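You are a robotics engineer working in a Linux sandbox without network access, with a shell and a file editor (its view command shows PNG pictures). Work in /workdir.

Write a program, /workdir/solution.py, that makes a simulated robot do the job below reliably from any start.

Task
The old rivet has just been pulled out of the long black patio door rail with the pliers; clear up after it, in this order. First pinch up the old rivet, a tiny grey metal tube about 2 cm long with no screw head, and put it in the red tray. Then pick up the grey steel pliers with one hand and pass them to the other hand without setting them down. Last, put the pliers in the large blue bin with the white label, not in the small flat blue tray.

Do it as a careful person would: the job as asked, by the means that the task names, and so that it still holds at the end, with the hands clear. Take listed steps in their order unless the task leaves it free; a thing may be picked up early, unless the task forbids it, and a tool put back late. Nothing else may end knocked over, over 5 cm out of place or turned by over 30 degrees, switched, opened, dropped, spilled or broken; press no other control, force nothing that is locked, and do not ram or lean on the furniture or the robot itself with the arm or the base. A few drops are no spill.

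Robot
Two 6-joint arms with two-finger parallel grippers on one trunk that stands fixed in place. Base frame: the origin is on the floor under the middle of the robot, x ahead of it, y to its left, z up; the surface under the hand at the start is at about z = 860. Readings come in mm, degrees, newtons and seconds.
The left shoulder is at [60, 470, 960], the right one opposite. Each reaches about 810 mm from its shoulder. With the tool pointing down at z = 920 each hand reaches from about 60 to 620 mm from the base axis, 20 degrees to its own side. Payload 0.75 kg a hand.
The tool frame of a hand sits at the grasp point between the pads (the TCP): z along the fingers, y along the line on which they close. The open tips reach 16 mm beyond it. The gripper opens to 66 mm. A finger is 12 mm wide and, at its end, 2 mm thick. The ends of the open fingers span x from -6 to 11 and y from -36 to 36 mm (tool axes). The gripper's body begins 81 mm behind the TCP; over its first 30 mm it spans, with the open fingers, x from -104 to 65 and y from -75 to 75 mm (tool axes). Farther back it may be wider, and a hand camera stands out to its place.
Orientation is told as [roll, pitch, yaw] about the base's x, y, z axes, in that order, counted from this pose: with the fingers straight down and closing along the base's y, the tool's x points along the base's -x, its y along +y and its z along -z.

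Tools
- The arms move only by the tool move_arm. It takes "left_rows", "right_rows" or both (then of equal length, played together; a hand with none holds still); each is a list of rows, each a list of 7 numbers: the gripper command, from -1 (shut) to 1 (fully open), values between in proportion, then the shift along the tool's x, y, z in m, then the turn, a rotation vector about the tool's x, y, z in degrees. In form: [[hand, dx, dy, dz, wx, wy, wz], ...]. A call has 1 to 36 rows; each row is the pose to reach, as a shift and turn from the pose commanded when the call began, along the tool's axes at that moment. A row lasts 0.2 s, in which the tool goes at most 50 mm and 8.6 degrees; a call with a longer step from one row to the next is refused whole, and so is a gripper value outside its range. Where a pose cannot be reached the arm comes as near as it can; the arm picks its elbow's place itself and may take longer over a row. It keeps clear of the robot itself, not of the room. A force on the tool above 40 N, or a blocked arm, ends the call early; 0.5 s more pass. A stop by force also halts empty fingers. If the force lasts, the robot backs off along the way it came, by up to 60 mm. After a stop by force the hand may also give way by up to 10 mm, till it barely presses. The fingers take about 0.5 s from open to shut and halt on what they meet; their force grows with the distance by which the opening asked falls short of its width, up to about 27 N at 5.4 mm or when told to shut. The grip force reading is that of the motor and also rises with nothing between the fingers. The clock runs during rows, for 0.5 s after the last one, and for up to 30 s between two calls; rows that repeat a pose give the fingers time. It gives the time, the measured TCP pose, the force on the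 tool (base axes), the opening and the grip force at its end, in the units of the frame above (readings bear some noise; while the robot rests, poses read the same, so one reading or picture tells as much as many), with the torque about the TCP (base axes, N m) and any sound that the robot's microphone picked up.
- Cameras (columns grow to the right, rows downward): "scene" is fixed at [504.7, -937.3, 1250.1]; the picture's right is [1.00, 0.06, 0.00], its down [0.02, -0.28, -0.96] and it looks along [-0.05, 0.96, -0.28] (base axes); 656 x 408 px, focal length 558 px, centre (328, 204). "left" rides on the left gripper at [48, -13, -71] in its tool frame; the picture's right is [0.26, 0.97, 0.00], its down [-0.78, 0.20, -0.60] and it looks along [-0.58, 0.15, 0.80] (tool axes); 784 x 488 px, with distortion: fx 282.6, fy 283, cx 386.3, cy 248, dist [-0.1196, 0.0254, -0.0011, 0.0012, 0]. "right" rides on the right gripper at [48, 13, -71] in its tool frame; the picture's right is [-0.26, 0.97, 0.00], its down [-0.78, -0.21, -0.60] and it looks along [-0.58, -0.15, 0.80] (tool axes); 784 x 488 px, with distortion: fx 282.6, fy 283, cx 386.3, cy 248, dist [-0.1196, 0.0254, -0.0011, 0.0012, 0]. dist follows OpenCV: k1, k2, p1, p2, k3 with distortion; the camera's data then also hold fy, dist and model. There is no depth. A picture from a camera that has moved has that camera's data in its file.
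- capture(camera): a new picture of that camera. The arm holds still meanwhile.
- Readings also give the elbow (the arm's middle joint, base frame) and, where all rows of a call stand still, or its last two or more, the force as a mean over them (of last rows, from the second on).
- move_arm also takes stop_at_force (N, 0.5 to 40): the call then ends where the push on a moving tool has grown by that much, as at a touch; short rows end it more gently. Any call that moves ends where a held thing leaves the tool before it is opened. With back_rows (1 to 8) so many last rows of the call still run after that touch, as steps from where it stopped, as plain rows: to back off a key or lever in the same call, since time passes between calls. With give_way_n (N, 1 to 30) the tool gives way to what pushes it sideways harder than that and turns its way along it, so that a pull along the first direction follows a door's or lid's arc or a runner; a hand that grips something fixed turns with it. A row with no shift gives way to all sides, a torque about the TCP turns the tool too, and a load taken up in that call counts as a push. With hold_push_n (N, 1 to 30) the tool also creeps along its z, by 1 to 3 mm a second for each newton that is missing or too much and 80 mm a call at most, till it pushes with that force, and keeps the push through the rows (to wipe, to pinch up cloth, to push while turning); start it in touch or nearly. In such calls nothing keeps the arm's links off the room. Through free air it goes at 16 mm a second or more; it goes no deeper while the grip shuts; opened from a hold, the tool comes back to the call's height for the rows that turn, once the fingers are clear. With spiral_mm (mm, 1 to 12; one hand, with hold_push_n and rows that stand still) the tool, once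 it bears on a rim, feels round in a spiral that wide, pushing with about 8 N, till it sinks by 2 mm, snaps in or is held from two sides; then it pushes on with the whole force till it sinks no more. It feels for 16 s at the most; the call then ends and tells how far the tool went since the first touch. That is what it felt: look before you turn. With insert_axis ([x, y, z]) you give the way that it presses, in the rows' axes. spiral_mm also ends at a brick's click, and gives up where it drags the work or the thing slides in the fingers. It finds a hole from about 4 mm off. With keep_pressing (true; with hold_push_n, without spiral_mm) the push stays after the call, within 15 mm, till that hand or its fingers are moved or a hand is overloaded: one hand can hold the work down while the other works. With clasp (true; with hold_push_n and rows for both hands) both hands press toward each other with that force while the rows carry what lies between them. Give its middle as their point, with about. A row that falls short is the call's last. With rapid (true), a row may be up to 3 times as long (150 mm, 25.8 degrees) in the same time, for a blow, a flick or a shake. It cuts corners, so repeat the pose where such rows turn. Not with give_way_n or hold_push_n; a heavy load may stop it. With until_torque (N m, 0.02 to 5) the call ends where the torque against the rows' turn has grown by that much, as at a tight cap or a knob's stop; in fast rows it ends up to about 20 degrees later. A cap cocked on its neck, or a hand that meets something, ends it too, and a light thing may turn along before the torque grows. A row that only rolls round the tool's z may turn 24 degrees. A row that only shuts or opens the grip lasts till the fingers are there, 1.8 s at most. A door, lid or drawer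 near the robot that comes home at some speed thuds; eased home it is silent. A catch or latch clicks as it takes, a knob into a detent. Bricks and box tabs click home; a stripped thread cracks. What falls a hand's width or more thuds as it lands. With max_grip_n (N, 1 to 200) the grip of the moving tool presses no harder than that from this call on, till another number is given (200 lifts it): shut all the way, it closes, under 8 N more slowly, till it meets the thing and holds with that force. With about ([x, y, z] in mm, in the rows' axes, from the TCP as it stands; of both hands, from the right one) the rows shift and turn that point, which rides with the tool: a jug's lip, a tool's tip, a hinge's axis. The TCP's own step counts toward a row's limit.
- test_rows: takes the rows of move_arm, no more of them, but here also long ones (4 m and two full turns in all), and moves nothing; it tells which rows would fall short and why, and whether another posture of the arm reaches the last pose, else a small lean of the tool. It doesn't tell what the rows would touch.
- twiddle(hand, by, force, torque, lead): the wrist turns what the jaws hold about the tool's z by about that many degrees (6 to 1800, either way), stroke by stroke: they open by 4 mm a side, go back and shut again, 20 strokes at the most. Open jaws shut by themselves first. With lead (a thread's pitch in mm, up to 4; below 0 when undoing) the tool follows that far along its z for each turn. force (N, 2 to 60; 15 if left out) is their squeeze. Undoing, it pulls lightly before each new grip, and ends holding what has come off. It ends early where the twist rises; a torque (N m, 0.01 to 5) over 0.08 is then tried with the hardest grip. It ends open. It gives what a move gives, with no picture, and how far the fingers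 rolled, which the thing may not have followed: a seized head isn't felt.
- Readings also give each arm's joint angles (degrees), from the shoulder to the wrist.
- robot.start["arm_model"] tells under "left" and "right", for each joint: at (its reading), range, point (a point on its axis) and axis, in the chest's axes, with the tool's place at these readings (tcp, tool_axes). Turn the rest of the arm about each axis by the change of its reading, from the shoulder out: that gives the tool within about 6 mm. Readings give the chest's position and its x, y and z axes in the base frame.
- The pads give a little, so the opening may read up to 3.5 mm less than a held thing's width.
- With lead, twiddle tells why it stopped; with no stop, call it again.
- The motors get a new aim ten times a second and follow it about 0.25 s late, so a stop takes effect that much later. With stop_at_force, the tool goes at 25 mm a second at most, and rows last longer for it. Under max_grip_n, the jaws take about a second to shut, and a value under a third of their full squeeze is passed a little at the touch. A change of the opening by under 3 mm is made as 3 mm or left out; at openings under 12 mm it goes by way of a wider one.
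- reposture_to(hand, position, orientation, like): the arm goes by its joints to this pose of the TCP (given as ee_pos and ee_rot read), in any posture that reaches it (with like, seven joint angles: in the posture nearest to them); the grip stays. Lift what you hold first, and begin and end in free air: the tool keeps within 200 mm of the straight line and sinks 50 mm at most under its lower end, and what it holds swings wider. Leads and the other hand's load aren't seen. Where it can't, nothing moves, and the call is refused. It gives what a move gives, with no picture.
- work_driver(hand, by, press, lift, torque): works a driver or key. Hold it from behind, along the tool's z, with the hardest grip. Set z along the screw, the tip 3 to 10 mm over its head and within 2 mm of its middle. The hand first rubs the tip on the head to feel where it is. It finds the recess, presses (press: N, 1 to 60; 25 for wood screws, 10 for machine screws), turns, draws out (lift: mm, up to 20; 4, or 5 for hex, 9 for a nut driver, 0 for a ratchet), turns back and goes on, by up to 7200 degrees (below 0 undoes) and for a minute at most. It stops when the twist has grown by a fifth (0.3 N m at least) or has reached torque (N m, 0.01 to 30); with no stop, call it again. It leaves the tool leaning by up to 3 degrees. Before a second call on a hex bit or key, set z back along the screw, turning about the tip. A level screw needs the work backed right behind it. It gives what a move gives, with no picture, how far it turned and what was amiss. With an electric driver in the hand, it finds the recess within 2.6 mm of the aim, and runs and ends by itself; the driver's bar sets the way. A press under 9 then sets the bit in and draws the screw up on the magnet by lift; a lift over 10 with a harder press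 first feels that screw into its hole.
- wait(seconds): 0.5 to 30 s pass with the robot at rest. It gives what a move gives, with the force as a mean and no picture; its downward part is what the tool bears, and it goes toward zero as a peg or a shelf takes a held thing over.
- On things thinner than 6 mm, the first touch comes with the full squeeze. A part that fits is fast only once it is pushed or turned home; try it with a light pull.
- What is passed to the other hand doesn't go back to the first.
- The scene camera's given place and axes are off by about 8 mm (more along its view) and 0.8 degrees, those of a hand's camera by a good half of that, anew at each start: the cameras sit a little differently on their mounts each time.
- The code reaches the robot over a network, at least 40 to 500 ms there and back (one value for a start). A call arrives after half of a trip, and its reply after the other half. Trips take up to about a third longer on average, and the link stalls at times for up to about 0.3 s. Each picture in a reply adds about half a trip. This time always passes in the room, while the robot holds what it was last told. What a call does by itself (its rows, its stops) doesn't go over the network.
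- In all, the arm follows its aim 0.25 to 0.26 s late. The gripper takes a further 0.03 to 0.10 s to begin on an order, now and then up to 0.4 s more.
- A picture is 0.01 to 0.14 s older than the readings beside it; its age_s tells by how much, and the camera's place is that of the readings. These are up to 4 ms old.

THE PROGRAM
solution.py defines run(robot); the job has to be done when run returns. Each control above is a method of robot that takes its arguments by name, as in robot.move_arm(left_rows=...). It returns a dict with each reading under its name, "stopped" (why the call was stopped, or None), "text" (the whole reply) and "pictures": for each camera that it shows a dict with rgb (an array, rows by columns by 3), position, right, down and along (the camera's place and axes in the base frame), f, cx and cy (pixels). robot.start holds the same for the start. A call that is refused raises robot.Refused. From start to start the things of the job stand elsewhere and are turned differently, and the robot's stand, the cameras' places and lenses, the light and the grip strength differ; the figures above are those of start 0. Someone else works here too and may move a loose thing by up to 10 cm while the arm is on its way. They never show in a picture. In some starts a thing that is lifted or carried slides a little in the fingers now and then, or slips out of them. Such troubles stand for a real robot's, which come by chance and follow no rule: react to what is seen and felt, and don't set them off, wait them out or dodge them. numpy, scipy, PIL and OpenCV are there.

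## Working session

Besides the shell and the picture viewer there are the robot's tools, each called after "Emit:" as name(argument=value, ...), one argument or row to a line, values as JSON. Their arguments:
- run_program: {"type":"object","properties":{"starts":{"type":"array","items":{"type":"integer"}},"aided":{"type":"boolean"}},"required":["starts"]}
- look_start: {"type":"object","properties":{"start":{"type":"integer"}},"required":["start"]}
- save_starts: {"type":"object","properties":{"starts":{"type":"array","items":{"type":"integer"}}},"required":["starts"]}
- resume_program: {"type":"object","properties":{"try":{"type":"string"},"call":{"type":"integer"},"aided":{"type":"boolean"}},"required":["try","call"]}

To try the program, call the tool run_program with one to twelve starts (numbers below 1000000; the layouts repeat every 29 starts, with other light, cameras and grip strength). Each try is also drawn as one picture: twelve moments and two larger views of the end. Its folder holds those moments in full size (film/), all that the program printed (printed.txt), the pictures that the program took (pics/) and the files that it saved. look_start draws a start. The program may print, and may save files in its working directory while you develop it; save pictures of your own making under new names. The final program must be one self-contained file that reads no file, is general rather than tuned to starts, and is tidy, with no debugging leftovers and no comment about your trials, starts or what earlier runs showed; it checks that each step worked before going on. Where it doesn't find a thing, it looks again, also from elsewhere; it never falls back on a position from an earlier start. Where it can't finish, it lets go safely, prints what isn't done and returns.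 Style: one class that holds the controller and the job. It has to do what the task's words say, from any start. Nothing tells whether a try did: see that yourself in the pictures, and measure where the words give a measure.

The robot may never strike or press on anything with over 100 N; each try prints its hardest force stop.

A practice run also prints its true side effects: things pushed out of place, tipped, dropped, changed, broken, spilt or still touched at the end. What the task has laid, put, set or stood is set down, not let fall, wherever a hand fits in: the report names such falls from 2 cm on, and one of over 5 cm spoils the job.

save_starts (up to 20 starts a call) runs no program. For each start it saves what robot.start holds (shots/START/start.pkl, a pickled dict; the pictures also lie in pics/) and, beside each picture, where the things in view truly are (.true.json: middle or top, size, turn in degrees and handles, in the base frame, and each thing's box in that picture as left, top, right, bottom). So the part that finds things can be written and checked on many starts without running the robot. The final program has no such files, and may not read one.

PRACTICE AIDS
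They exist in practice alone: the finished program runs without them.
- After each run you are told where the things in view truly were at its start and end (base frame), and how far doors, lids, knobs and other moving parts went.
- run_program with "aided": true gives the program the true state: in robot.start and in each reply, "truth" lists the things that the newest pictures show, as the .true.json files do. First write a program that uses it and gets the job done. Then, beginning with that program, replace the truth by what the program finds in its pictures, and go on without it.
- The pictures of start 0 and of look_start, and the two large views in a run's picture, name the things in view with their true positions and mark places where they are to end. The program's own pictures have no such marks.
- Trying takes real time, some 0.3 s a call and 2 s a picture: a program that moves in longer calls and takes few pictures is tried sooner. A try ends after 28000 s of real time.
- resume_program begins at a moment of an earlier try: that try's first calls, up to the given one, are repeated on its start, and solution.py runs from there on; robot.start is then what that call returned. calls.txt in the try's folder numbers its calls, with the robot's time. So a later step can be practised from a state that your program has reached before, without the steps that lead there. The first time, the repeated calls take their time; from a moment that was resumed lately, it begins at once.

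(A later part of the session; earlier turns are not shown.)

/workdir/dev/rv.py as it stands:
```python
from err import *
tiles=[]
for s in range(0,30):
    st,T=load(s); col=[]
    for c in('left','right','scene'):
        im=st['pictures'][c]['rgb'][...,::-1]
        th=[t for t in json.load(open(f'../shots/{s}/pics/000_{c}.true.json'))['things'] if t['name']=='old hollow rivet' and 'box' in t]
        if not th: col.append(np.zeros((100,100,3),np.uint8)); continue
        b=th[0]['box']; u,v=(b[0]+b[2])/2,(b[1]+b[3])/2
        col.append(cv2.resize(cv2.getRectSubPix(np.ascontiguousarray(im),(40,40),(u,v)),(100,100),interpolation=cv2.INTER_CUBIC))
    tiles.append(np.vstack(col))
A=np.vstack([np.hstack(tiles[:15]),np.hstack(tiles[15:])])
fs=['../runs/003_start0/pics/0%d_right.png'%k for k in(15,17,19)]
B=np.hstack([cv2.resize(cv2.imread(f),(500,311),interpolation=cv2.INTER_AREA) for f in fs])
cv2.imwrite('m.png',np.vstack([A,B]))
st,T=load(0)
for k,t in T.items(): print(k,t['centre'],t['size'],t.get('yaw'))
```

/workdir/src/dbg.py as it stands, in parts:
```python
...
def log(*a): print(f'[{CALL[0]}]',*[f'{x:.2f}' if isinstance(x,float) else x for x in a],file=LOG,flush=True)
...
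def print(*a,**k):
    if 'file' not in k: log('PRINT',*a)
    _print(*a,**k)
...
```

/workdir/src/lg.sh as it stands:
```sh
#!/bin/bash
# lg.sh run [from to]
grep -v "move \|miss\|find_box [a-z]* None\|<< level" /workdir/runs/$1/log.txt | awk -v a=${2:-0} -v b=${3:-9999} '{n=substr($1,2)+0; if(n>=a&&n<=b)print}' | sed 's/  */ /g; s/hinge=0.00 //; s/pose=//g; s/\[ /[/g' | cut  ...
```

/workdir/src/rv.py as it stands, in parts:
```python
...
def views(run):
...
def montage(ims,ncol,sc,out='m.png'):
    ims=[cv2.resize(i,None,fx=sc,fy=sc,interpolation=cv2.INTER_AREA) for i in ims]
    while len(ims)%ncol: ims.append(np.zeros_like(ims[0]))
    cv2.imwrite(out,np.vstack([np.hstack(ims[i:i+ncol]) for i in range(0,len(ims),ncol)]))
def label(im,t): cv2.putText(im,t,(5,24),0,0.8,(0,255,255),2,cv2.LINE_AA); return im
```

Emit:
run_program(
  starts=[17,7,19,4,16,12],
  aided=true,
)

```text
start 17: the program ran to its end; ended at 667 s after 258 calls; force stops 3, the hardest at 40 N; side effects: scrap tray was pushed out of place; picture: runs/010_start17/film.png
truly, at the start (base frame, mm): old hollow rivet middle [370.0, 70.0, 862.0], turned -90.0 degrees; red scrap tray middle [468.0, -73.0, 875.0], turned -8.0 degrees; slip-joint pliers middle [680.0, -104.0, 866.0], turned 135.0 degrees; blue roller bin middle [545.0, 172.0, 890.0], turned 93.0 degrees; driver chuck middle [353.0, -229.0, 885.0], turned to -0.0 degrees (shut 0.0, open 360.0); old slotted screw middle [379.0, 254.0, 898.0], turned 0.0 degrees; torque collar middle [351.0, -256.0, 885.0], turned to 80.0 degrees (shut 0.0, open 240.0); worn wheel at the rail's vice end middle [360.0, 313.0, 897.0], turned to 0.0 degrees (shut 0.0, open 360.0); direction switch middle [319.0, -306.0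, 885.0], slid to 14.0 (shut 0.0, open 14.0); driver trigger middle [389.0, -294.0, 885.0], slid to -0.0 (shut 0.0, open 8.0); cordless driver middle [399.0, -320.0, 885.0], turned 86.0 degrees; orange front battery latch middle [493.0, -298.0, 885.0], turned to -0.0 degrees (shut 0.0, open 7.0); orange-latched battery middle [483.0, -326.0, 885.0], turned 86.0 degrees; deck board offcut middle [388.0, 434.0, 872.0], turned -90.0 degrees; pliers handle middle [655.0, -112.0, 864.0], turned to 11.0 degrees (shut 0.0, open 26.0)
truly, at the end (base frame, mm): old hollow rivet middle [411.0, -90.0, 866.0], turned 132.0 degrees; red scrap tray middle [418.0, -115.0, 875.0], turned -17.0 degrees; slip-joint pliers middle [533.0, 169.0, 869.0], turned 145.0 degrees; blue roller bin middle [545.0, 172.0, 890.0], turned 93.0 degrees; direction switch middle [319.0, -306.0, 885.0], slid to 14.0 (shut 0.0, open 14.0); cordless driver middle [399.0, -320.0, 885.0], turned 86.0 degrees; torque collar middle [351.0, -256.0, 885.0], turned to 80.0 degrees (shut 0.0, open 240.0); driver trigger middle [389.0, -294.0, 885.0], slid to -0.0 (shut 0.0, open 8.0); driver chuck middle [353.0, -229.0, 885.0], turned to -0.0 degrees (shut 0.0, open 360.0); deck board offcut middle [388.0, 434.0, 872.0], turned -90.0 degrees; orange rear battery latch middle [489.0, -354.0, 885.0], turned to -0.0 degrees (shut 0.0, open 7.0); orange-latched battery middle [483.0, -326.0, 885.0], turned 86.0 degrees; orange front battery latch middle [493.0, -298.0, 885.0], turned to -0.0 degrees (shut 0.0, open 7.0); pliers handle middle [534.0, 187.0, 871.0], turned to 0.0 degrees (shut 0.0, open 26.0); patio door rail middle [379.0, 670.0, 898.0], turned -90.0 degrees
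truly, parts that move: driver chuck turns from 0 (shut) to 360 (open) degrees: -0 at the start, -0 to -0 on the way, -0 at the end; torque collar turns from 0 (shut) to 240 (open) degrees: 80 at the start, 80 to 80 on the way, 80 at the end; worn wheel at the rail's vice end turns from 0 (shut) to 360 (open) degrees: 0 at the start, 0 to 0 on the way, 0 at the end; direction switch slides from 0 (shut) to 14 (open) mm: 14 at the start, 14 to 14 on the way, 14 at the end; driver trigger slides from 0 (shut) to 8 (open) mm: -0 at the start, -0 to -0 on the way, -0 at the end; orange front battery latch turns from 0 (shut) to 7 (open) degrees: -0 at the start, -0 to -0 on the way, -0 at the end; pliers handle turns from 0 (shut) to 26 (open) degrees: 11 at the start, -0 to 11 on the way, 0 at the end; nylon roller wheel turns from 0 (shut) to 360 (open) degrees: -0 at the start, -0 to -0 on the way, -0 at the end
Trying again: stopped in row 4 (right hand): the force on the tool passed its limit at 40 N (the readings are from after the stop); the commanded pose is now the measured one.
Trying again: stopped in row 5 (right hand): the force on the tool passed its limit at 40 N (the readings are from after the stop); the commanded pose is now the measured one.
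Trying again: stopped in row 5 (right hand): the force on the tool passed its limit at 40 N (the readings are from after the stop); the commanded pose is now the measured one.
Trying again: the pliers slipped out of the right hand.
Done: put the rivet in the red tray
Done: pass the pliers to the other hand
Not done: put the pliers in the blue bin
Done: take the hands clear

start 7: the program ran to its end; ended at 227 s after 84 calls; force stops 5, the hardest at 40 N; side effects: none; picture: runs/010_start7/film.png
truly, at the start (base frame, mm): old hollow rivet middle [420.0, -80.0, 862.0], turned -90.0 degrees; red scrap tray middle [544.0, -230.0, 875.0], turned -85.0 degrees; slip-joint pliers middle [619.0, -357.0, 866.0], turned 9.0 degrees; blue roller bin middle [580.0, 0.0, 890.0], turned -90.0 degrees; old slotted screw middle [429.0, 104.0, 898.0], turned 0.0 degrees; worn door roller middle [419.0, 142.0, 896.0], turned -91.0 degrees; worn wheel at the rail's vice end middle [409.0, 163.0, 897.0], turned to 0.0 degrees (shut 0.0, open 360.0); driver chuck middle [403.0, -378.0, 885.0], turned to -0.0 degrees (shut 0.0, open 360.0); torque collar middle [402.0, -406.0, 885.0], turned to 80.0 degrees (shut 0.0, open 240.0); direction switch middle [369.0, -456.0, 885.0], slid to 14.0 (shut 0.0, open 14.0); driver trigger middle [439.0, -444.0, 885.0], slid to -0.0 (shut 0.0, open 8.0); deck board offcut middle [438.0, 284.0, 872.0], turned -90.0 degrees; cordless driver middle [449.0, -470.0, 885.0], turned 86.0 degrees; pliers handle middle [628.0, -332.0, 864.0], turned to 11.0 degrees (shut 0.0, open 26.0); orange-latched battery middle [533.0, -476.0, 885.0], turned 86.0 degrees
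truly, at the end (base frame, mm): old hollow rivet middle [544.0, -229.0, 866.0], turned -65.0 degrees; red scrap tray middle [544.0, -230.0, 875.0], turned -85.0 degrees; slip-joint pliers middle [571.0, 2.0, 869.0], turned 142.0 degrees; blue roller bin middle [580.0, 0.0, 890.0], turned -90.0 degrees; driver chuck middle [403.0, -378.0, 885.0], turned to -0.0 degrees (shut 0.0, open 360.0); torque collar middle [402.0, -406.0, 885.0], turned to 80.0 degrees (shut 0.0, open 240.0); direction switch middle [369.0, -456.0, 885.0], slid to 14.0 (shut 0.0, open 14.0); driver trigger middle [439.0, -444.0, 885.0], slid to -0.0 (shut 0.0, open 8.0); cordless driver middle [449.0, -470.0, 885.0], turned 86.0 degrees; deck board offcut middle [438.0, 284.0, 872.0], turned -90.0 degrees; patio door rail middle [429.0, 520.0, 898.0], turned -90.0 degrees; old slotted screw middle [429.0, 104.0, 898.0], turned 0.0 degrees; orange front battery latch middle [543.0, -448.0, 885.0], turned to -0.0 degrees (shut 0.0, open 7.0); orange-latched battery middle [533.0, -476.0, 885.0], turned 86.0 degrees; orange rear battery latch middle [539.0, -504.0, 885.0], turned to -0.0 degrees (shut 0.0, open 7.0)
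truly, parts that move: worn wheel at the rail's vice end turns from 0 (shut) to 360 (open) degrees: 0 at the start, 0 to 0 on the way, 0 at the end; driver chuck turns from 0 (shut) to 360 (open) degrees: -0 at the start, -0 to -0 on the way, -0 at the end; torque collar turns from 0 (shut) to 240 (open) degrees: 80 at the start, 80 to 80 on the way, 80 at the end; direction switch slides from 0 (shut) to 14 (open) mm: 14 at the start, 14 to 14 on the way, 14 at the end; driver trigger slides from 0 (shut) to 8 (open) mm: -0 at the start, -0 to -0 on the way, -0 at the end; pliers handle turns from 0 (shut) to 26 (open) degrees: 11 at the start, -0 to 12.9 on the way, 0 at the end; nylon roller wheel turns from 0 (shut) to 360 (open) degrees: -0 at the start, -0 to -0 on the way, -0 at the end; orange front battery latch turns from 0 (shut) to 7 (open) degrees: -0 at the start, -0 to -0 on the way, -0 at the end
Trying again: stopped in row 4 (right hand): the force on the tool passed its limit at 40 N (the readings are from after the stop); the commanded pose is now the measured one.
Trying again: stopped in row 4 (right hand): the force on the tool passed its limit at 40 N (the readings are from after the stop); the commanded pose is now the measured one.
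Trying again: stopped in row 5 (right hand): the force on the tool passed its limit at 40 N (the readings are from after the stop); the commanded pose is now the measured one.
Trying again: stopped in row 5 (right hand): the force on the tool passed its limit at 40 N (the readings are from after the stop); the commanded pose is now the measured one.
Trying again: stopped in row 7 (right hand): the force on the tool passed its limit at 40 N (the readings are from after the stop); the commanded pose is now the measured one.
Done: put the rivet in the red tray
Done: pass the pliers to the other hand
Done: put the pliers in the blue bin
Done: take the hands clear

start 19: the program ran to its end; ended at 247 s after 102 calls; force stops 11, the hardest at 40 N; side effects: none; picture: runs/010_start19/film.png
truly, at the start (base frame, mm): old hollow rivet middle [420.0, -30.0, 862.0], turned -90.0 degrees; red scrap tray middle [492.0, -251.0, 875.0], turned 84.0 degrees; slip-joint pliers middle [695.0, -92.0, 866.0], turned -149.0 degrees; blue roller bin middle [590.0, 123.0, 890.0], turned -162.0 degrees; old slotted screw middle [429.0, 154.0, 898.0], turned 0.0 degrees; driver chuck middle [403.0, -329.0, 885.0], turned to -0.0 degrees (shut 0.0, open 360.0); worn door roller middle [419.0, 192.0, 896.0], turned -91.0 degrees; worn wheel at the rail's vice end middle [409.0, 213.0, 897.0], turned to 0.0 degrees (shut 0.0, open 360.0); torque collar middle [401.0, -356.0, 885.0], turned to 80.0 degrees (shut 0.0, open 240.0); direction switch middle [369.0, -406.0, 885.0], slid to 14.0 (shut 0.0, open 14.0); driver trigger middle [439.0, -394.0, 885.0], slid to -0.0 (shut 0.0, open 8.0); cordless driver middle [449.0, -420.0, 885.0], turned 86.0 degrees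; orange front battery latch middle [543.0, -398.0, 885.0], turned to -0.0 degrees (shut 0.0, open 7.0); deck board offcut middle [438.0, 334.0, 872.0], turned -90.0 degrees; orange-latched battery middle [533.0, -426.0, 885.0], turned 86.0 degrees
truly, at the end (base frame, mm): old hollow rivet middle [490.0, -251.0, 866.0], turned -58.0 degrees; red scrap tray middle [492.0, -251.0, 875.0], turned 84.0 degrees; slip-joint pliers middle [581.0, 123.0, 869.0], turned 144.0 degrees; blue roller bin middle [590.0, 123.0, 890.0], turned -162.0 degrees; direction switch middle [369.0, -406.0, 885.0], slid to 14.0 (shut 0.0, open 14.0); torque collar middle [401.0, -356.0, 885.0], turned to 80.0 degrees (shut 0.0, open 240.0); driver chuck middle [403.0, -329.0, 885.0], turned to -0.0 degrees (shut 0.0, open 360.0); cordless driver middle [449.0, -420.0, 885.0], turned 86.0 degrees; driver trigger middle [439.0, -394.0, 885.0], slid to -0.0 (shut 0.0, open 8.0); deck board offcut middle [438.0, 334.0, 872.0], turned -90.0 degrees; patio door rail middle [429.0, 570.0, 898.0], turned -90.0 degrees; orange front battery latch middle [543.0, -398.0, 885.0], turned to -0.0 degrees (shut 0.0, open 7.0); orange-latched battery middle [533.0, -426.0, 885.0], turned 86.0 degrees
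truly, parts that move: driver chuck turns from 0 (shut) to 360 (open) degrees: -0 at the start, -0 to -0 on the way, -0 at the end; worn wheel at the rail's vice end turns from 0 (shut) to 360 (open) degrees: 0 at the start, 0 to 0 on the way, 0 at the end; torque collar turns from 0 (shut) to 240 (open) degrees: 80 at the start, 80 to 80 on the way, 80 at the end; direction switch slides from 0 (shut) to 14 (open) mm: 14 at the start, 14 to 14 on the way, 14 at the end; driver trigger slides from 0 (shut) to 8 (open) mm: -0 at the start, -0 to -0 on the way, -0 at the end; orange front battery latch turns from 0 (shut) to 7 (open) degrees: -0 at the start, -0 to -0 on the way, -0 at the end; pliers handle turns from 0 (shut) to 26 (open) degrees: 11 at the start, -0 to 11 on the way, 0 at the end; nylon roller wheel turns from 0 (shut) to 360 (open) degrees: -0 at the start, -0 to -0 on the way, -0 at the end
Trying again: stopped in row 14 (right hand): the force on the tool passed its limit at 40 N (the readings are from after the stop); the commanded pose is now the measured one.
Trying again: stopped in row 8 (right hand): the force on the tool passed its limit at 40 N (the readings are from after the stop); the commanded pose is now the measured one.
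Trying again: stopped in row 4 (right hand): the force on the tool passed its limit at 40 N (the readings are from after the stop); the commanded pose is now the measured one.
Trying again: stopped in row 8 (right hand): the force on the tool passed its limit at 40 N (the readings are from after the stop); the commanded pose is now the measured one.
Trying again: stopped in row 4 (right hand): the force on the tool passed its limit at 40 N (the readings are from after the stop); the commanded pose is now the measured one.
Trying again: stopped in row 4 (right hand): the force on the tool passed its limit at 40 N (the readings are from after the stop); the commanded pose is now the measured one.
Trying again: stopped in row 5 (right hand): the force on the tool passed its limit at 40 N (the readings are from after the stop); the commanded pose is now the measured one.
Trying again: stopped in row 5 (right hand): the force on the tool passed its limit at 40 N (the readings are from after the stop); the commanded pose is now the measured one.
Trying again: stopped in row 5 (right hand): the force on the tool passed its limit at 40 N (the readings are from after the stop); the commanded pose is now the measured one.
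Trying again: stopped in row 4 (right hand): the force on the tool passed its limit at 40 N (the readings are from after the stop); the commanded pose is now the measured one.
Trying again: stopped in row 4 (right hand): the force on the tool passed its limit at 40 N (the readings are from after the stop); the commanded pose is now the measured one.
Done: put the rivet in the red tray
Done: pass the pliers to the other hand
Done: put the pliers in the blue bin
Done: take the hands clear

start 4: the program ran to its end; ended at 220 s after 87 calls; force stops 11, the hardest at 40 N; side effects: none; picture: runs/010_start4/film.png
truly, at the start (base frame, mm): old hollow rivet middle [370.0, 20.0, 862.0], turned -90.0 degrees; red scrap tray middle [488.0, -149.0, 875.0], turned -89.0 degrees; slip-joint pliers middle [675.0, -163.0, 866.0], turned 139.0 degrees; blue roller bin middle [515.0, 87.0, 890.0], turned -83.0 degrees; old slotted screw middle [379.0, 204.0, 898.0], turned 0.0 degrees; worn door roller middle [369.0, 242.0, 896.0], turned -91.0 degrees; driver chuck middle [353.0, -279.0, 885.0], turned to -0.0 degrees (shut 0.0, open 360.0); worn wheel at the rail's vice end middle [360.0, 263.0, 897.0], turned to 0.0 degrees (shut 0.0, open 360.0); torque collar middle [351.0, -306.0, 885.0], turned to 80.0 degrees (shut 0.0, open 240.0); direction switch middle [319.0, -356.0, 885.0], slid to 14.0 (shut 0.0, open 14.0); driver trigger middle [389.0, -344.0, 885.0], slid to -0.0 (shut 0.0, open 8.0); cordless driver middle [399.0, -370.0, 885.0], turned 86.0 degrees; orange front battery latch middle [493.0, -348.0, 885.0], turned to -0.0 degrees (shut 0.0, open 7.0); deck board offcut middle [388.0, 384.0, 872.0], turned -90.0 degrees; orange-latched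 battery middle [483.0, -376.0, 885.0], turned 86.0 degrees
truly, at the end (base frame, mm): old hollow rivet middle [491.0, -146.0, 866.0], turned -52.0 degrees; red scrap tray middle [488.0, -149.0, 875.0], turned -89.0 degrees; slip-joint pliers middle [505.0, 84.0, 869.0], turned 148.0 degrees; blue roller bin middle [516.0, 85.0, 890.0], turned -83.0 degrees; direction switch middle [319.0, -356.0, 885.0], slid to 14.0 (shut 0.0, open 14.0); torque collar middle [351.0, -306.0, 885.0], turned to 80.0 degrees (shut 0.0, open 240.0); cordless driver middle [399.0, -370.0, 885.0], turned 86.0 degrees; driver chuck middle [353.0, -279.0, 885.0], turned to -0.0 degrees (shut 0.0, open 360.0); driver trigger middle [389.0, -344.0, 885.0], slid to -0.0 (shut 0.0, open 8.0); deck board offcut middle [388.0, 384.0, 872.0], turned -90.0 degrees; orange-latched battery middle [483.0, -376.0, 885.0], turned 86.0 degrees; orange front battery latch middle [493.0, -348.0, 885.0], turned to -0.0 degrees (shut 0.0, open 7.0); orange rear battery latch middle [489.0, -404.0, 885.0], turned to -0.0 degrees (shut 0.0, open 7.0); patio door rail middle [379.0, 620.0, 898.0], turned -90.0 degrees; pliers handle middle [505.0, 102.0, 871.0], turned to -0.0 degrees (shut 0.0, open 26.0)
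truly, parts that move: driver chuck turns from 0 (shut) to 360 (open) degrees: -0 at the start, -0 to -0 on the way, -0 at the end; worn wheel at the rail's vice end turns from 0 (shut) to 360 (open) degrees: 0 at the start, 0 to 0 on the way, 0 at the end; torque collar turns from 0 (shut) to 240 (open) degrees: 80 at the start, 80 to 80 on the way, 80 at the end; direction switch slides from 0 (shut) to 14 (open) mm: 14 at the start, 14 to 14 on the way, 14 at the end; driver trigger slides from 0 (shut) to 8 (open) mm: -0 at the start, -0 to -0 on the way, -0 at the end; orange front battery latch turns from 0 (shut) to 7 (open) degrees: -0 at the start, -0 to -0 on the way, -0 at the end; pliers handle turns from 0 (shut) to 26 (open) degrees: 11 at the start, -0 to 11 on the way, -0 at the end; nylon roller wheel turns from 0 (shut) to 360 (open) degrees: -0 at the start, -0 to -0 on the way, -0 at the end
Trying again: stopped in row 17 (right hand): the force on the tool passed its limit at 40 N (the readings are from after the stop); the commanded pose is now the measured one.
Trying again: stopped in row 16 (right hand): the force on the tool passed its limit at 40 N (the readings are from after the stop); the commanded pose is now the measured one.
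Trying again: stopped in row 3 (right hand): the force on the tool passed its limit at 40 N (the readings are from after the stop); the commanded pose is now the measured one.
Trying again: stopped in row 7 (right hand): the force on the tool passed its limit at 40 N (the readings are from after the stop); the commanded pose is now the measured one.
Trying again: stopped in row 5 (right hand): the force on the tool passed its limit at 40 N (the readings are from after the stop); the commanded pose is now the measured one.
Trying again: stopped in row 5 (right hand): the force on the tool passed its limit at 40 N (the readings are from after the stop); the commanded pose is now the measured one.
Trying again: stopped in row 5 (right hand): the force on the tool passed its limit at 40 N (the readings are from after the stop); the commanded pose is now the measured one.
Trying again: stopped in row 4 (right hand): the force on the tool passed its limit at 40 N (the readings are from after the stop); the commanded pose is now the measured one.
Trying again: stopped in row 5 (right hand): the force on the tool passed its limit at 40 N (the readings are from after the stop); the commanded pose is now the measured one.
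Trying again: stopped in row 5 (right hand): the force on the tool passed its limit at 40 N (the readings are from after the stop); the commanded pose is now the measured one.
Trying again: stopped in row 5 (right hand): the force on the tool passed its limit at 40 N (the readings are from after the stop); the commanded pose is now the measured one.
Done: put the rivet in the red tray
Done: pass the pliers to the other hand
Done: put the pliers in the blue bin
Done: take the hands clear

start 16: the program ran to its end; ended at 240 s after 84 calls; force stops 0; side effects: none; picture: runs/010_start16/film.png
truly, at the start (base frame, mm): old hollow rivet middle [420.0, -30.0, 862.0], turned -90.0 degrees; red scrap tray middle [467.0, -136.0, 875.0], turned -105.0 degrees; slip-joint pliers middle [727.0, -268.0, 866.0], turned 130.0 degrees; blue roller bin middle [580.0, 50.0, 890.0], turned -90.0 degrees; old slotted screw middle [429.0, 154.0, 898.0], turned 0.0 degrees; worn wheel at the rail's vice end middle [409.0, 213.0, 897.0], turned to 0.0 degrees (shut 0.0, open 360.0); worn door roller middle [419.0, 192.0, 896.0], turned -91.0 degrees; driver chuck middle [403.0, -328.0, 885.0], turned to -0.0 degrees (shut 0.0, open 360.0); torque collar middle [402.0, -356.0, 885.0], turned to 80.0 degrees (shut 0.0, open 240.0); direction switch middle [369.0, -406.0, 885.0], slid to 14.0 (shut 0.0, open 14.0); driver trigger middle [439.0, -394.0, 885.0], slid to -0.0 (shut 0.0, open 8.0); cordless driver middle [449.0, -420.0, 885.0], turned 86.0 degrees; deck board offcut middle [438.0, 334.0, 872.0], turned -90.0 degrees; orange front battery latch middle [543.0, -398.0, 885.0], turned to -0.0 degrees (shut 0.0, open 7.0); orange-latched battery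 middle [533.0, -426.0, 885.0], turned 86.0 degrees
truly, at the end (base frame, mm): old hollow rivet middle [538.0, -206.0, 866.0], turned 116.0 degrees; red scrap tray middle [536.0, -207.0, 875.0], turned -105.0 degrees; slip-joint pliers middle [580.0, 55.0, 879.0], turned 144.0 degrees; blue roller bin middle [580.0, 50.0, 890.0], turned -90.0 degrees; direction switch middle [369.0, -406.0, 885.0], slid to 14.0 (shut 0.0, open 14.0); torque collar middle [402.0, -356.0, 885.0], turned to 80.0 degrees (shut 0.0, open 240.0); driver chuck middle [403.0, -328.0, 885.0], turned to -0.0 degrees (shut 0.0, open 360.0); cordless driver middle [449.0, -420.0, 885.0], turned 86.0 degrees; driver trigger middle [439.0, -394.0, 885.0], slid to -0.0 (shut 0.0, open 8.0); deck board offcut middle [438.0, 334.0, 872.0], turned -90.0 degrees; patio door rail middle [429.0, 570.0, 898.0], turned -90.0 degrees; orange front battery latch middle [543.0, -398.0, 885.0], turned to -0.0 degrees (shut 0.0, open 7.0); orange-latched battery middle [533.0, -426.0, 885.0], turned 86.0 degrees
truly, parts that move: worn wheel at the rail's vice end turns from 0 (shut) to 360 (open) degrees: 0 at the start, 0 to 0 on the way, 0 at the end; driver chuck turns from 0 (shut) to 360 (open) degrees: -0 at the start, -0 to -0 on the way, -0 at the end; torque collar turns from 0 (shut) to 240 (open) degrees: 80 at the start, 80 to 80 on the way, 80 at the end; direction switch slides from 0 (shut) to 14 (open) mm: 14 at the start, 14 to 14 on the way, 14 at the end; driver trigger slides from 0 (shut) to 8 (open) mm: -0 at the start, -0 to -0 on the way, -0 at the end; orange front battery latch turns from 0 (shut) to 7 (open) degrees: -0 at the start, -0 to -0 on the way, -0 at the end; pliers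 handle turns from 0 (shut) to 26 (open) degrees: 11 at the start, -0 to 14.1 on the way, -0 at the end; nylon roller wheel turns from 0 (shut) to 360 (open) degrees: -0 at the start, -0 to -0 on the way, -0 at the end
Done: put the rivet in the red tray
Done: pass the pliers to the other hand
Done: put the pliers in the blue bin
Done: take the hands clear

start 12: the program ran to its end; ended at 243 s after 92 calls; force stops 2, the hardest at 40 N; side effects: none; picture: runs/010_start12/film.png
truly, at the start (base frame, mm): red scrap tray middle [441.0, -207.0, 875.0], turned -2.0 degrees; slip-joint pliers middle [687.0, -344.0, 866.0], turned -178.0 degrees; blue roller bin middle [571.0, -38.0, 890.0], turned 95.0 degrees; old slotted screw middle [429.0, 104.0, 898.0], turned 0.0 degrees; worn wheel at the rail's vice end middle [409.0, 163.0, 897.0], turned to 0.0 degrees (shut 0.0, open 360.0); worn door roller middle [419.0, 142.0, 896.0], turned -91.0 degrees; driver chuck middle [403.0, -379.0, 885.0], turned to -0.0 degrees (shut 0.0, open 360.0); torque collar middle [401.0, -406.0, 885.0], turned to 80.0 degrees (shut 0.0, open 240.0); direction switch middle [369.0, -456.0, 885.0], slid to 14.0 (shut 0.0, open 14.0); deck board offcut middle [438.0, 284.0, 872.0], turned -90.0 degrees; cordless driver middle [449.0, -470.0, 885.0], turned 86.0 degrees; orange-latched battery middle [533.0, -476.0, 885.0], turned 86.0 degrees
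truly, at the end (base frame, mm): red scrap tray middle [441.0, -207.0, 875.0], turned -2.0 degrees; slip-joint pliers middle [557.0, -40.0, 869.0], turned 150.0 degrees; blue roller bin middle [571.0, -38.0, 890.0], turned 95.0 degrees; driver chuck middle [403.0, -379.0, 885.0], turned to -0.0 degrees (shut 0.0, open 360.0); torque collar middle [401.0, -406.0, 885.0], turned to 80.0 degrees (shut 0.0, open 240.0); direction switch middle [369.0, -456.0, 885.0], slid to 14.0 (shut 0.0, open 14.0); deck board offcut middle [438.0, 284.0, 872.0], turned -90.0 degrees; driver trigger middle [439.0, -444.0, 885.0], slid to -0.0 (shut 0.0, open 8.0); cordless driver middle [449.0, -470.0, 885.0], turned 86.0 degrees; patio door rail middle [429.0, 520.0, 898.0], turned -90.0 degrees; worn wheel at the rail's vice end middle [409.0, 163.0, 897.0], turned to 0.0 degrees (shut 0.0, open 360.0); worn door roller middle [419.0, 142.0, 896.0], turned -91.0 degrees; old slotted screw middle [429.0, 104.0, 898.0], turned 0.0 degrees; orange front battery latch middle [543.0, -448.0, 885.0], turned to -0.0 degrees (shut 0.0, open 7.0); orange-latched battery middle [533.0, -476.0, 885.0], turned 86.0 degrees; orange rear battery latch middle [539.0, -504.0, 885.0], turned to -0.0 degrees (shut 0.0, open 7.0)
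truly, parts that move: worn wheel at the rail's vice end turns from 0 (shut) to 360 (open) degrees: 0 at the start, 0 to 0 on the way, 0 at the end; driver chuck turns from 0 (shut) to 360 (open) degrees: -0 at the start, -0 to -0 on the way, -0 at the end; torque collar turns from 0 (shut) to 240 (open) degrees: 80 at the start, 80 to 80 on the way, 80 at the end; direction switch slides from 0 (shut) to 14 (open) mm: 14 at the start, 14 to 14 on the way, 14 at the end; nylon roller wheel turns from 0 (shut) to 360 (open) degrees: -0 at the start, -0 to -0 on the way, -0 at the end; pliers handle turns from 0 (shut) to 26 (open) degrees: 11 at the start, -0 to 11 on the way, 0 at the end; orange front battery latch turns from 0 (shut) to 7 (open) degrees: -0 at the start, -0 to -0 on the way, -0 at the end; steel roller wheel turns from 0 (shut) to 360 (open) degrees: -0 at the start, -0 to -0 on the way, -0 at the end
Trying again: stopped in row 17 (right hand): the force on the tool passed its limit at 40 N (the readings are from after the stop); the commanded pose is now the measured one.
Trying again: stopped in row 5 (right hand): the force on the tool passed its limit at 40 N (the readings are from after the stop); the commanded pose is now the measured one.
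Done: put the rivet in the red tray
Done: pass the pliers to the other hand
Done: put the pliers in the blue bin
Done: take the hands clear
```

```bash
cd /workdir/src; for s in 4 7 19 12 17; do echo "== $s"; python3 - $s <<'E'
import sys,re
L=open(f'../runs/010_start{sys.argv[1]}/log.txt').read().split('\n')
last='';prev='';q=''
for l in L:
    if '>>' in l: last=l.split('>>')[1].split()[0]
    if 'miss' in l: q=l.split('q')[1]
    if ' move ' in l:
        m=re.findall(r'\[([-\d., ]+)\]',l); d=f'{m[1]} | {m[2]} F {m[3]}'
        if 'stopped' in l: print(l[:5],last,'from',prev,'q',q,'->',d,re.search('row \d+',l)[0])
        prev=d
E
done 2>/dev/null | sed 's/\.[0-9]//g; s/,//g; s/  */ /g'
```

```text
== 4
[19] bring from 371 23 872 | 2 -1 -1 F 11 19 15 q [58 52 42 0 82 59] -> 371 23 978 | 6 -4 -2 F 6 9 4 row 17
[48] pass_pliers from 650 -188 880 | -22 7 119 F -28 -14 3 q [ 27 54 40 -7 64 -92] -> 648 -189 960 | -24 7 119 F -25 -13 -8 row 16
[50] pass_pliers from 649 -188 973 | -25 8 120 F 26 13 3 q [ 27 49 32 -6 72 -94] -> 646 -185 968 | -25 7 120 F -13 -6 -4 row 3
[51] pass_pliers from 646 -185 968 | -25 7 120 F -13 -6 -4 q [ 27 49 32 -6 72 -94] -> 647 -187 980 | -26 8 120 F -4 -1 -1 row 7
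[52] pass_pliers from 647 -187 980 | -26 8 120 F -4 -1 -1 q [ 27 49 32 -6 72 -94] -> 637 -178 977 | -25 5 122 F -30 -16 -11 row 5
[53] pass_pliers from 637 -178 977 | -25 5 122 F -30 -16 -11 q [ 27 49 32 -6 72 -94] -> 630 -169 971 | -24 2 123 F 2 2 2 row 5
[54] pass_pliers from 630 -169 971 | -24 2 123 F 2 2 2 q [ 27 49 32 -6 72 -94] -> 620 -159 969 | -24 -0 124 F -29 -15 -9 row 5
[56] pass_pliers from 621 -161 973 | -23 -0 123 F -17 -9 -11 q [ 28 48 32 3 76 -96] -> 616 -155 972 | -23 -2 124 F -27 -14 -7 row 4
[57] pass_pliers from 616 -155 972 | -23 -2 124 F -27 -14 -7 q [ 28 48 32 3 76 -96] -> 604 -145 972 | -23 -5 125 F -31 -16 -9 row 5
[58] pass_pliers from 604 -145 972 | -23 -5 125 F -31 -16 -9 q [ 28 48 32 3 76 -96] -> 591 -132 973 | -23 -9 126 F -21 -11 -5 row 5
[59] pass_pliers from 591 -132 973 | -23 -9 126 F -21 -11 -5 q [ 28 48 32 3 76 -96] -> 579 -122 972 | -23 -13 128 F -29 -15 -10 row 5
== 7
[47] pass_pliers from 609 -374 982 | -2 -1 18 F 14 3 -0 q [ 11 46 32 -2 100 -8] -> 607 -365 978 | -0 -1 21 F -31 -6 -12 row 4
[48] pass_pliers from 607 -365 978 | -0 -1 21 F -31 -6 -12 q [ 11 46 32 -2 100 -8] -> 604 -356 978 | 0 -1 24 F -34 -6 -12 row 4
[49] pass_pliers from 604 -356 978 | 0 -1 24 F -34 -6 -12 q [ 11 46 32 -2 100 -8] -> 601 -338 980 | 3 -3 29 F -17 -3 -6 row 5
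[50] pass_pliers from 601 -338 980 | 3 -3 29 F -17 -3 -6 q [ 11 46 32 -2 100 -8] -> 598 -329 981 | 4 -4 32 F 14 4 6 row 5
[51] pass_pliers from 598 -329 981 | 4 -4 32 F 14 4 6 q [ 11 46 32 -2 100 -8] -> 587 -296 988 | 9 -8 42 F -27 -6 -11 row 7
== 19
[58] pass_pliers from 589 -79 877 | -6 23 -168 F -17 -14 5 q [ 38 54 41 -5 61 -154] -> 587 -79 964 | -7 25 -168 F -25 -20 -9 row 14
[59] pass_pliers from 587 -79 964 | -7 25 -168 F -25 -20 -9 q [ 38 54 41 -5 61 -154] -> 588 -79 973 | -7 26 -168 F -29 -22 -10 row 8
[60] pass_pliers from 588 -79 973 | -7 26 -168 F -29 -22 -10 q [ 38 54 41 -5 61 -154] -> 583 -76 960 | -10 24 -170 F -4 -4 -0 row 4
[61] pass_pliers from 583 -76 960 | -10 24 -170 F -4 -4 -0 q [ 38 54 41 -5 61 -154] -> 582 -77 968 | -9 25 -169 F -27 -20 -10 row 8
[63] pass_pliers from 584 -77 980 | -10 26 -170 F 22 16 5 q [ 38 49 32 -2 72 -155] -> 580 -76 974 | -12 24 -171 F -20 -15 -6 row 4
[64] pass_pliers from 580 -76 974 | -12 24 -171 F -20 -15 -6 q [ 38 49 32 -2 72 -155] -> 573 -73 963 | -15 21 -174 F -23 -17 -7 row 4
[66] pass_pliers from 574 -73 983 | -14 22 -173 F 18 12 6 q [ 37 49 32 2 73 -152] -> 565 -69 975 | -17 18 -176 F -13 -12 -4 row 5
[67] pass_pliers from 565 -69 975 | -17 18 -176 F -13 -12 -4 q [ 37 49 32 2 73 -152] -> 558 -65 972 | -20 15 -178 F -27 -21 -9 row 5
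[68] pass_pliers from 558 -65 972 | -20 15 -178 F -27 -21 -9 q [ 37 49 32 2 73 -152] -> 550 -61 966 | -22 12 178 F -28 -20 -10 row 5
[70] pass_pliers from 550 -62 985 | -22 12 178 F 8 6 2 q [ 37 47 34 11 75 -145] -> 542 -58 979 | -24 9 176 F -21 -16 -7 row 4
[71] pass_pliers from 542 -58 979 | -24 9 176 F -21 -16 -7 q [ 37 47 34 11 75 -145] -> 535 -56 970 | -26 6 174 F -27 -20 -10 row 4
== 12
[47] pass_pliers from 692 -380 875 | -3 18 160 F -28 -4 2 q [ 10 54 42 -7 67 -150] -> 690 -379 977 | -5 22 160 F 14 1 3 row 17
[48] pass_pliers from 690 -379 977 | -5 22 160 F 14 1 3 q [ 10 54 42 -7 67 -150] -> 684 -363 981 | -8 21 158 F -32 -7 -11 row 5
== 17
[47] pass_pliers from 653 -143 980 | -33 -8 112 F -24 -12 -8 q [ 28 50 32 5 63 -83] -> 643 -134 969 | -31 -10 113 F -31 -16 -9 row 4
[48] pass_pliers from 643 -134 969 | -31 -10 113 F -31 -16 -9 q [ 28 50 32 5 63 -83] -> 628 -121 963 | -30 -13 115 F -28 -15 -7 row 5
[50] pass_pliers from 630 -124 984 | -30 -12 114 F -24 -13 -10 q [ 29 49 34 11 66 -84] -> 617 -108 982 | -30 -16 116 F -30 -16 -9 row 5
[56] pass_pliers from 450 46 1107 | 34 77 139 F -4 3 -1 q [34 14 95 96 41 80] -> 457 12 1101 | 33 77 138 F 1 -1 0 row 4
```

```bash
cd /workdir/src; W=170 ./lg.sh 010_start17 50 110 | grep -v "find_box\|<< stowing\|<< pliers_grasp" | head -70; awk '{n=substr($1,2)+0; if(n>=51&&n<=57)print}' ../runs/010_start17/log.txt | grep "move\|miss" | sed 's/  */ /g' | cut -c1-170
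```

```text
[50] STOP stopped in row 5 (right hand): the force on the tool passed its limit at 40 N (the readings are from after the stop); the commanded pose is now the measured one
[50] PRINT Trying again: stopped in row 5 (right hand): the force on the tool passed its limit at 40 N (the readings are from after the stop); the commanded pose is now t
[50] >> pass_pliers right
[50] << meeting <[439.8 -51.4 1059. ] [74.5 69.7 148.1]>
[55] find_pliers None
[56] STOP stopped in row 4 (right hand): the held thing left the tool; the commanded pose is now the measured one | left joints allow a turn about the tool's z of: [250.0
[56] PRINT Trying again: the pliers slipped out of the right hand.
[56] >> locate_pliers
[60] find_pliers None
[60] find_pliers None
[60] find_pliers None
[62] find_pliers None
[62] find_pliers {<[575.2 -19.2 863.5] [0. 0.4 85.2]> hinge=10.81 shown=0.78 fit=0.59 score=0.28}
[62] find_pliers {<[575.6 -18.3 863.5] [1.5 4.5 79.9]> hinge=11.17 shown=0.78 fit=0.62 score=0.28}
[62] << locate_pliers {<[575.6 -18.3 863.5] [1.5 4.5 79.9]> hinge=11.17 shown=0.78 fit=0.62 score=0.28}
[62] >> grasp_pliers {<[575.6 -18.3 863.5] [1.5 4.5 79.9]> hinge=11.17 shown=0.78 fit=0.62 score=0.28}
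[65] find_pliers None
[65] << grasp_pliers None
[65] >> locate_pliers
[68] find_pliers {<[573.5 7.9 860.2] [0.2 0.8 71.1]> hinge=14.05 shown=1.00 fit=0.59 score=0.33}
[68] find_pliers {<[568.4 -0.9 866.2] [-5.4 12.6 65.7]> hinge=7.33 shown=1.00 fit=0.66 score=0.35}
[68] << locate_pliers {<[568.4 -0.9 866.2] [-5.4 12.6 65.7]> hinge=7.33 shown=1.00 fit=0.66 score=0.35}
[68] >> grasp_pliers {<[568.4 -0.9 866.2] [-5.4 12.6 65.7]> hinge=7.33 shown=1.00 fit=0.66 score=0.35}
[71] find_pliers None
[71] << grasp_pliers None
[71] >> locate_pliers
[74] find_pliers None
[74] find_pliers {<[569.9 3.3 863.3] [-0.5 0.2 73.8]> hinge=12.51 shown=1.00 fit=0.56 score=0.35}
[74] find_pliers {<[568.2 -1.8 865.3] [-13.5 12.9 65.5]> hinge=4.73 shown=1.00 fit=0.74 score=0.30}
[74] << locate_pliers {<[568.2 -1.8 865.3] [-13.5 12.9 65.5]> hinge=4.73 shown=1.00 fit=0.74 score=0.30}
[74] >> grasp_pliers {<[568.2 -1.8 865.3] [-13.5 12.9 65.5]> hinge=4.73 shown=1.00 fit=0.74 score=0.30}
[78] find_pliers None
[78] << grasp_pliers None
[78] >> locate_pliers
[80] find_pliers {<[570.6 3.4 862.9] [-0.7 0.4 73.7]> hinge=12.65 shown=1.00 fit=0.59 score=0.35}
[80] find_pliers {<[569.4 -1.2 864.3] [-13.5 12.6 65.5]> hinge=4.85 shown=1.00 fit=0.74 score=0.31}
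[80] << locate_pliers {<[569.4 -1.2 864.3] [-13.5 12.6 65.5]> hinge=4.85 shown=1.00 fit=0.74 score=0.31}
[80] >> grasp_pliers {<[569.4 -1.2 864.3] [-13.5 12.6 65.5]> hinge=4.85 shown=1.00 fit=0.74 score=0.31}
[83] find_pliers None
[83] << grasp_pliers None
[83] >> locate_pliers
[86] find_pliers None
[86] find_pliers {<[569.8 3.5 862.9] [-0.6 0.3 73.6]> hinge=12.46 shown=1.00 fit=0.60 score=0.36}
[86] find_pliers {<[560.6 -6.8 875. ] [-14.7 14. 65. ]> hinge=3.12 shown=1.00 fit=0.71 score=0.31}
[86] << locate_pliers {<[560.6 -6.8 875. ] [-14.7 14. 65. ]> hinge=3.12 shown=1.00 fit=0.71 score=0.31}
[86] >> grasp_pliers {<[560.6 -6.8 875. ] [-14.7 14. 65. ]> hinge=3.12 shown=1.00 fit=0.71 score=0.31}
[92] find_pliers {<[562.4 -3.8 871.9] [-13.9 14.3 64.8]> hinge=7.68 shown=0.72 fit=0.71 score=0.27}
[95] find_pliers {<[561.8 -2.9 871.4] [-13.9 14.2 64. ]> hinge=9.31 shown=0.67 fit=0.73 score=0.33}
[104] << touch None
[107] << seize 23.80 False
[107] << grasp_pliers None
[107] >> locate_pliers
[110] find_pliers {<[566.8 3.6 863.3] [-0.5 0.2 76. ]> hinge=11.68 shown=1.00 fit=0.59 score=0.42}
[110] find_pliers {<[566.4 -0.3 863.3] [-13.7 10.9 68.4]> hinge=4.71 shown=1.00 fit=0.69 score=0.35}
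[110] << locate_pliers {<[566.4 -0.3 863.3] [-13.7 10.9 68.4]> hinge=4.71 shown=1.00 fit=0.69 score=0.35}
[110] >> grasp_pliers {<[566.4 -0.3 863.3] [-13.7 10.9 68.4]> hinge=4.71 shown=1.00 fit=0.69 score=0.35}
[51] move r t 126.80 [439.7, -46.6, 1056.9] [108.6, -68.8, -34.2] F [15.2, 9.6, -7.9] w 66.10 6.10 g 33.20 
[52] move r t 128.30 [439.8, -48.1, 1056.5] [109.0, -68.1, -35.5] F [7.5, 6.2, -2.7] w 66.10 6.10 g 32.30 
[52] miss [ 0.1 3.3 -2.8] q [ 36 21 108 136 58 -125]
[53] move l t 134.90 [437.1, 93.0, 1115.5] [34.2, 78.1, 138.7] F [4.0, -2.3, 2.9] w 66.10 6.10 g 0.10 
[53] miss [ 0.1 -0.8 0.3] q [ 29 7 103 95 46 79]
[54] move l t 137.20 [450.6, 46.7, 1107.8] [34.4, 77.8, 139.2] F [-4.1, 3.0, -1.6] w 66.10 6.10 g 0.10 
[54] miss [1.1 0.7 0.3] q [34 14 95 96 41 80]
[56] move l t 139.80 [457.2, 12.8, 1101.3] [33.5, 77.5, 138.1] F [1.1, -1.2, 0.0] w 66.10 0.00 g 0.00 stopped in row 4 (right hand): the held thing left the tool; the com
[57] move l t 142.50 [435.8, 88.8, 1114.5] [33.8, 78.2, 137.7] F [9.8, -3.5, 0.8] w 66.10 0.00 g 0.10 
[57] miss [-1.5 -4.2 -1. ] q [ 29 7 103 95 46 79]
```

View /workdir/runs/010_start17/film.png

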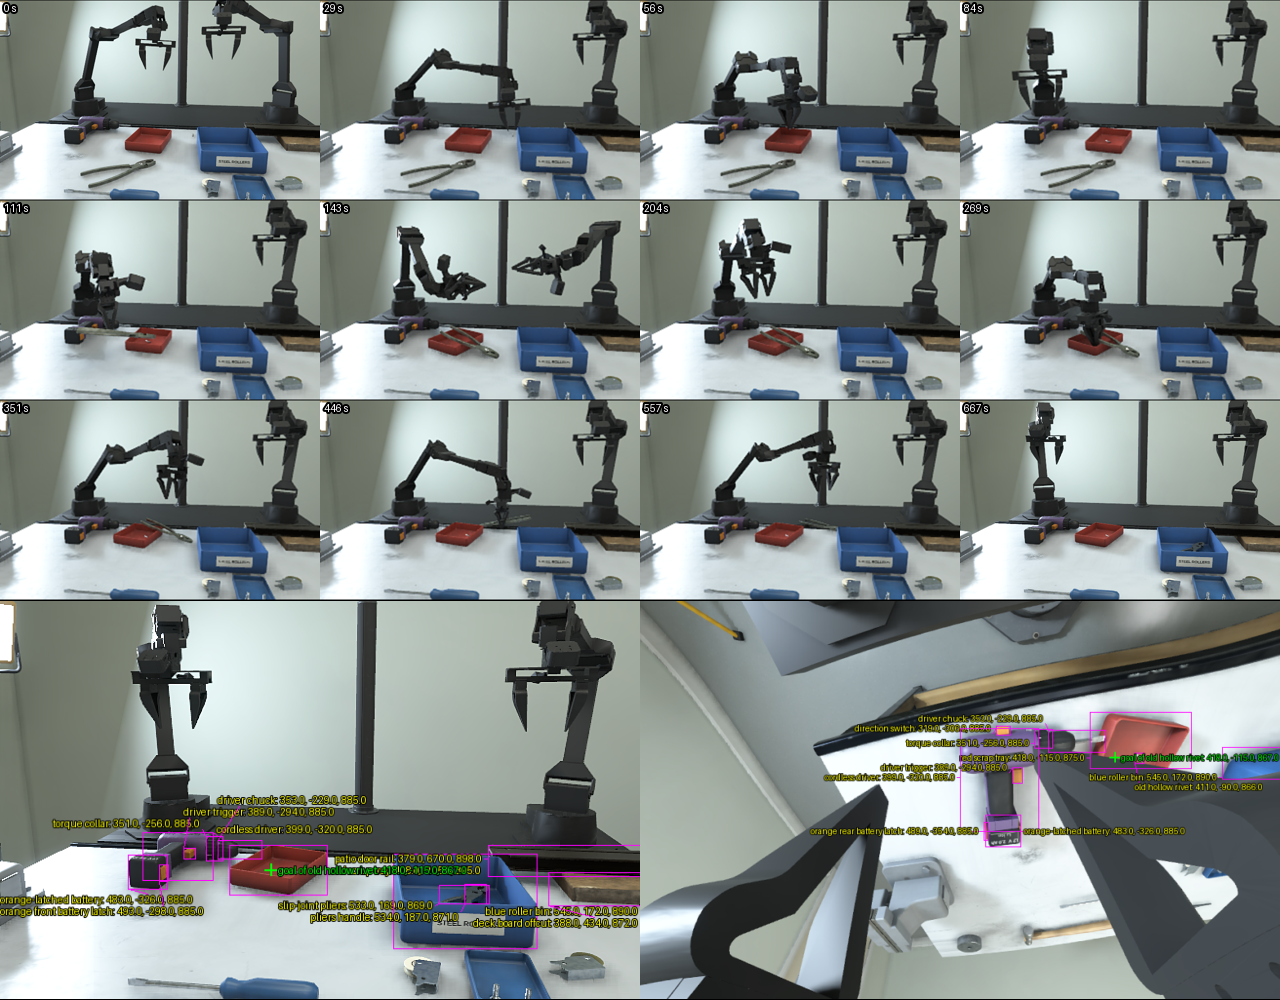

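```bash
cd /workdir/src; for s in 17 4 16 19; do grep -A400 ">> pass_pliers" ../runs/010_start$s/log.txt | grep "find_pliers\|seize" | head -4 | sed 's/  */ /g' | cut -c1-150; echo; done; cat > t17.py <<'E'
from rv import *
import re
ims=[]
for s in (17,4,16,19):
    run=f'010_start{s}'; L=open(f'/workdir/runs/{run}/log.txt').read()
    c0=int(re.findall(r'\[(\d+)\] >> pass_pliers',L)[0])
    V=[v for v in views(run) if v['call']>c0 and v['hand']=='left'][:2]
    for v in V:
        ims.append(label(v['picture']['rgb'][...,::-1].copy(),f"{s} {v['name']}"))
        t=v['truth']['slip-joint pliers']; print(s,v['name'],t)
montage(ims,4,0.55)
E
python3 t17.py | cut -c1-330
```

```text
[55] find_pliers None
[60] find_pliers None
[60] find_pliers None
[60] find_pliers None

[64] find_pliers {pose=<[ 506.6 -33.3 1142.7] [-33.7 -78.6 -44.1]> hinge=-1.03 shown=0.77 fit=0.64 score=0.38}
[67] find_pliers {pose=<[ 500.2 -34.8 1152. ] [-42.3 -81.2 -39.2]> hinge=0.75 shown=0.91 fit=0.58 score=0.39}
[69] << seize 26.80 True
[86] find_pliers {pose=<[458.3 118.4 866.9] [ -0. -1.8 153.6]> hinge=0.57 shown=1.00 fit=0.83 score=0.54}

[54] find_pliers {pose=<[ 469.4 -36.1 1134.6] [-129. -84.4 33.5]> hinge=-2.06 shown=0.88 fit=0.59 score=0.25}
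[58] find_pliers None
[60] << seize 24.80 True
[81] find_pliers None

[76] find_pliers {pose=<[ 444.6 -37.8 1094.7] [ 1.6 -80.9 -95.5]> hinge=-0.59 shown=1.00 fit=0.63 score=0.52}
[78] find_pliers {pose=<[ 445.6 -34.9 1093.3] [ -0.6 -82.8 -91.2]> hinge=1.03 shown=0.92 fit=0.61 score=0.49}
[80] << seize 30.00 True
[101] find_pliers {pose=<[546.7 161.6 860.9] [ -0.2 -1.7 143.4]> hinge=0.71 shown=1.00 fit=0.63 score=0.48}

17 074_left {'name': 'slip-joint pliers', 'centre': [463.0, 0.0, 1042.0], 'size': [198.0, 40.0, 12.0], 'yaw': 84.0, 'tilt': 35, 'foot_top_z': [985.0, 1099.0]}
17 279_left {'name': 'slip-joint pliers', 'centre': [461.0, -34.0, 1118.0], 'size': [198.0, 40.0, 12.0], 'yaw': -100.0, 'tilt': 96, 'foot_top_z': [1018.0, 1217.0]}
4 085_left {'name': 'slip-joint pliers', 'centre': [481.0, -45.0, 1082.0], 'size': [198.0, 40.0, 12.0], 'yaw': -69.0, 'tilt': 96, 'foot_top_z': [982.0, 1182.0]}
4 088_left {'name': 'slip-joint pliers', 'centre': [481.0, -45.0, 1083.0], 'size': [198.0, 40.0, 12.0], 'yaw': -69.0, 'tilt': 96, 'foot_top_z': [983.0, 1183.0]}
16 073_left {'name': 'slip-joint pliers', 'centre': [465.0, -45.0, 1068.0], 'size': [198.0, 40.0, 12.0], 'yaw': 31.0, 'tilt': 86, 'foot_top_z': [968.0, 1168.0]}
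16 078_left {'name': 'slip-joint pliers', 'centre': [465.0, -45.0, 1069.0], 'size': [198.0, 40.0, 12.0], 'yaw': 31.0, 'tilt': 86, 'foot_top_z': [968.0, 1169.0]}
19 099_left {'name': 'slip-joint pliers', 'centre': [459.0, -17.0, 1048.0], 'size': [198.0, 40.0, 12.0], 'yaw': -88.0, 'tilt': 100, 'foot_top_z': [949.0, 1146.0]}
19 101_left {'name': 'slip-joint pliers', 'centre': [459.0, -17.0, 1048.0], 'size': [198.0, 40.0, 12.0], 'yaw': -88.0, 'tilt': 100, 'foot_top_z': [949.0, 1147.0]}
```

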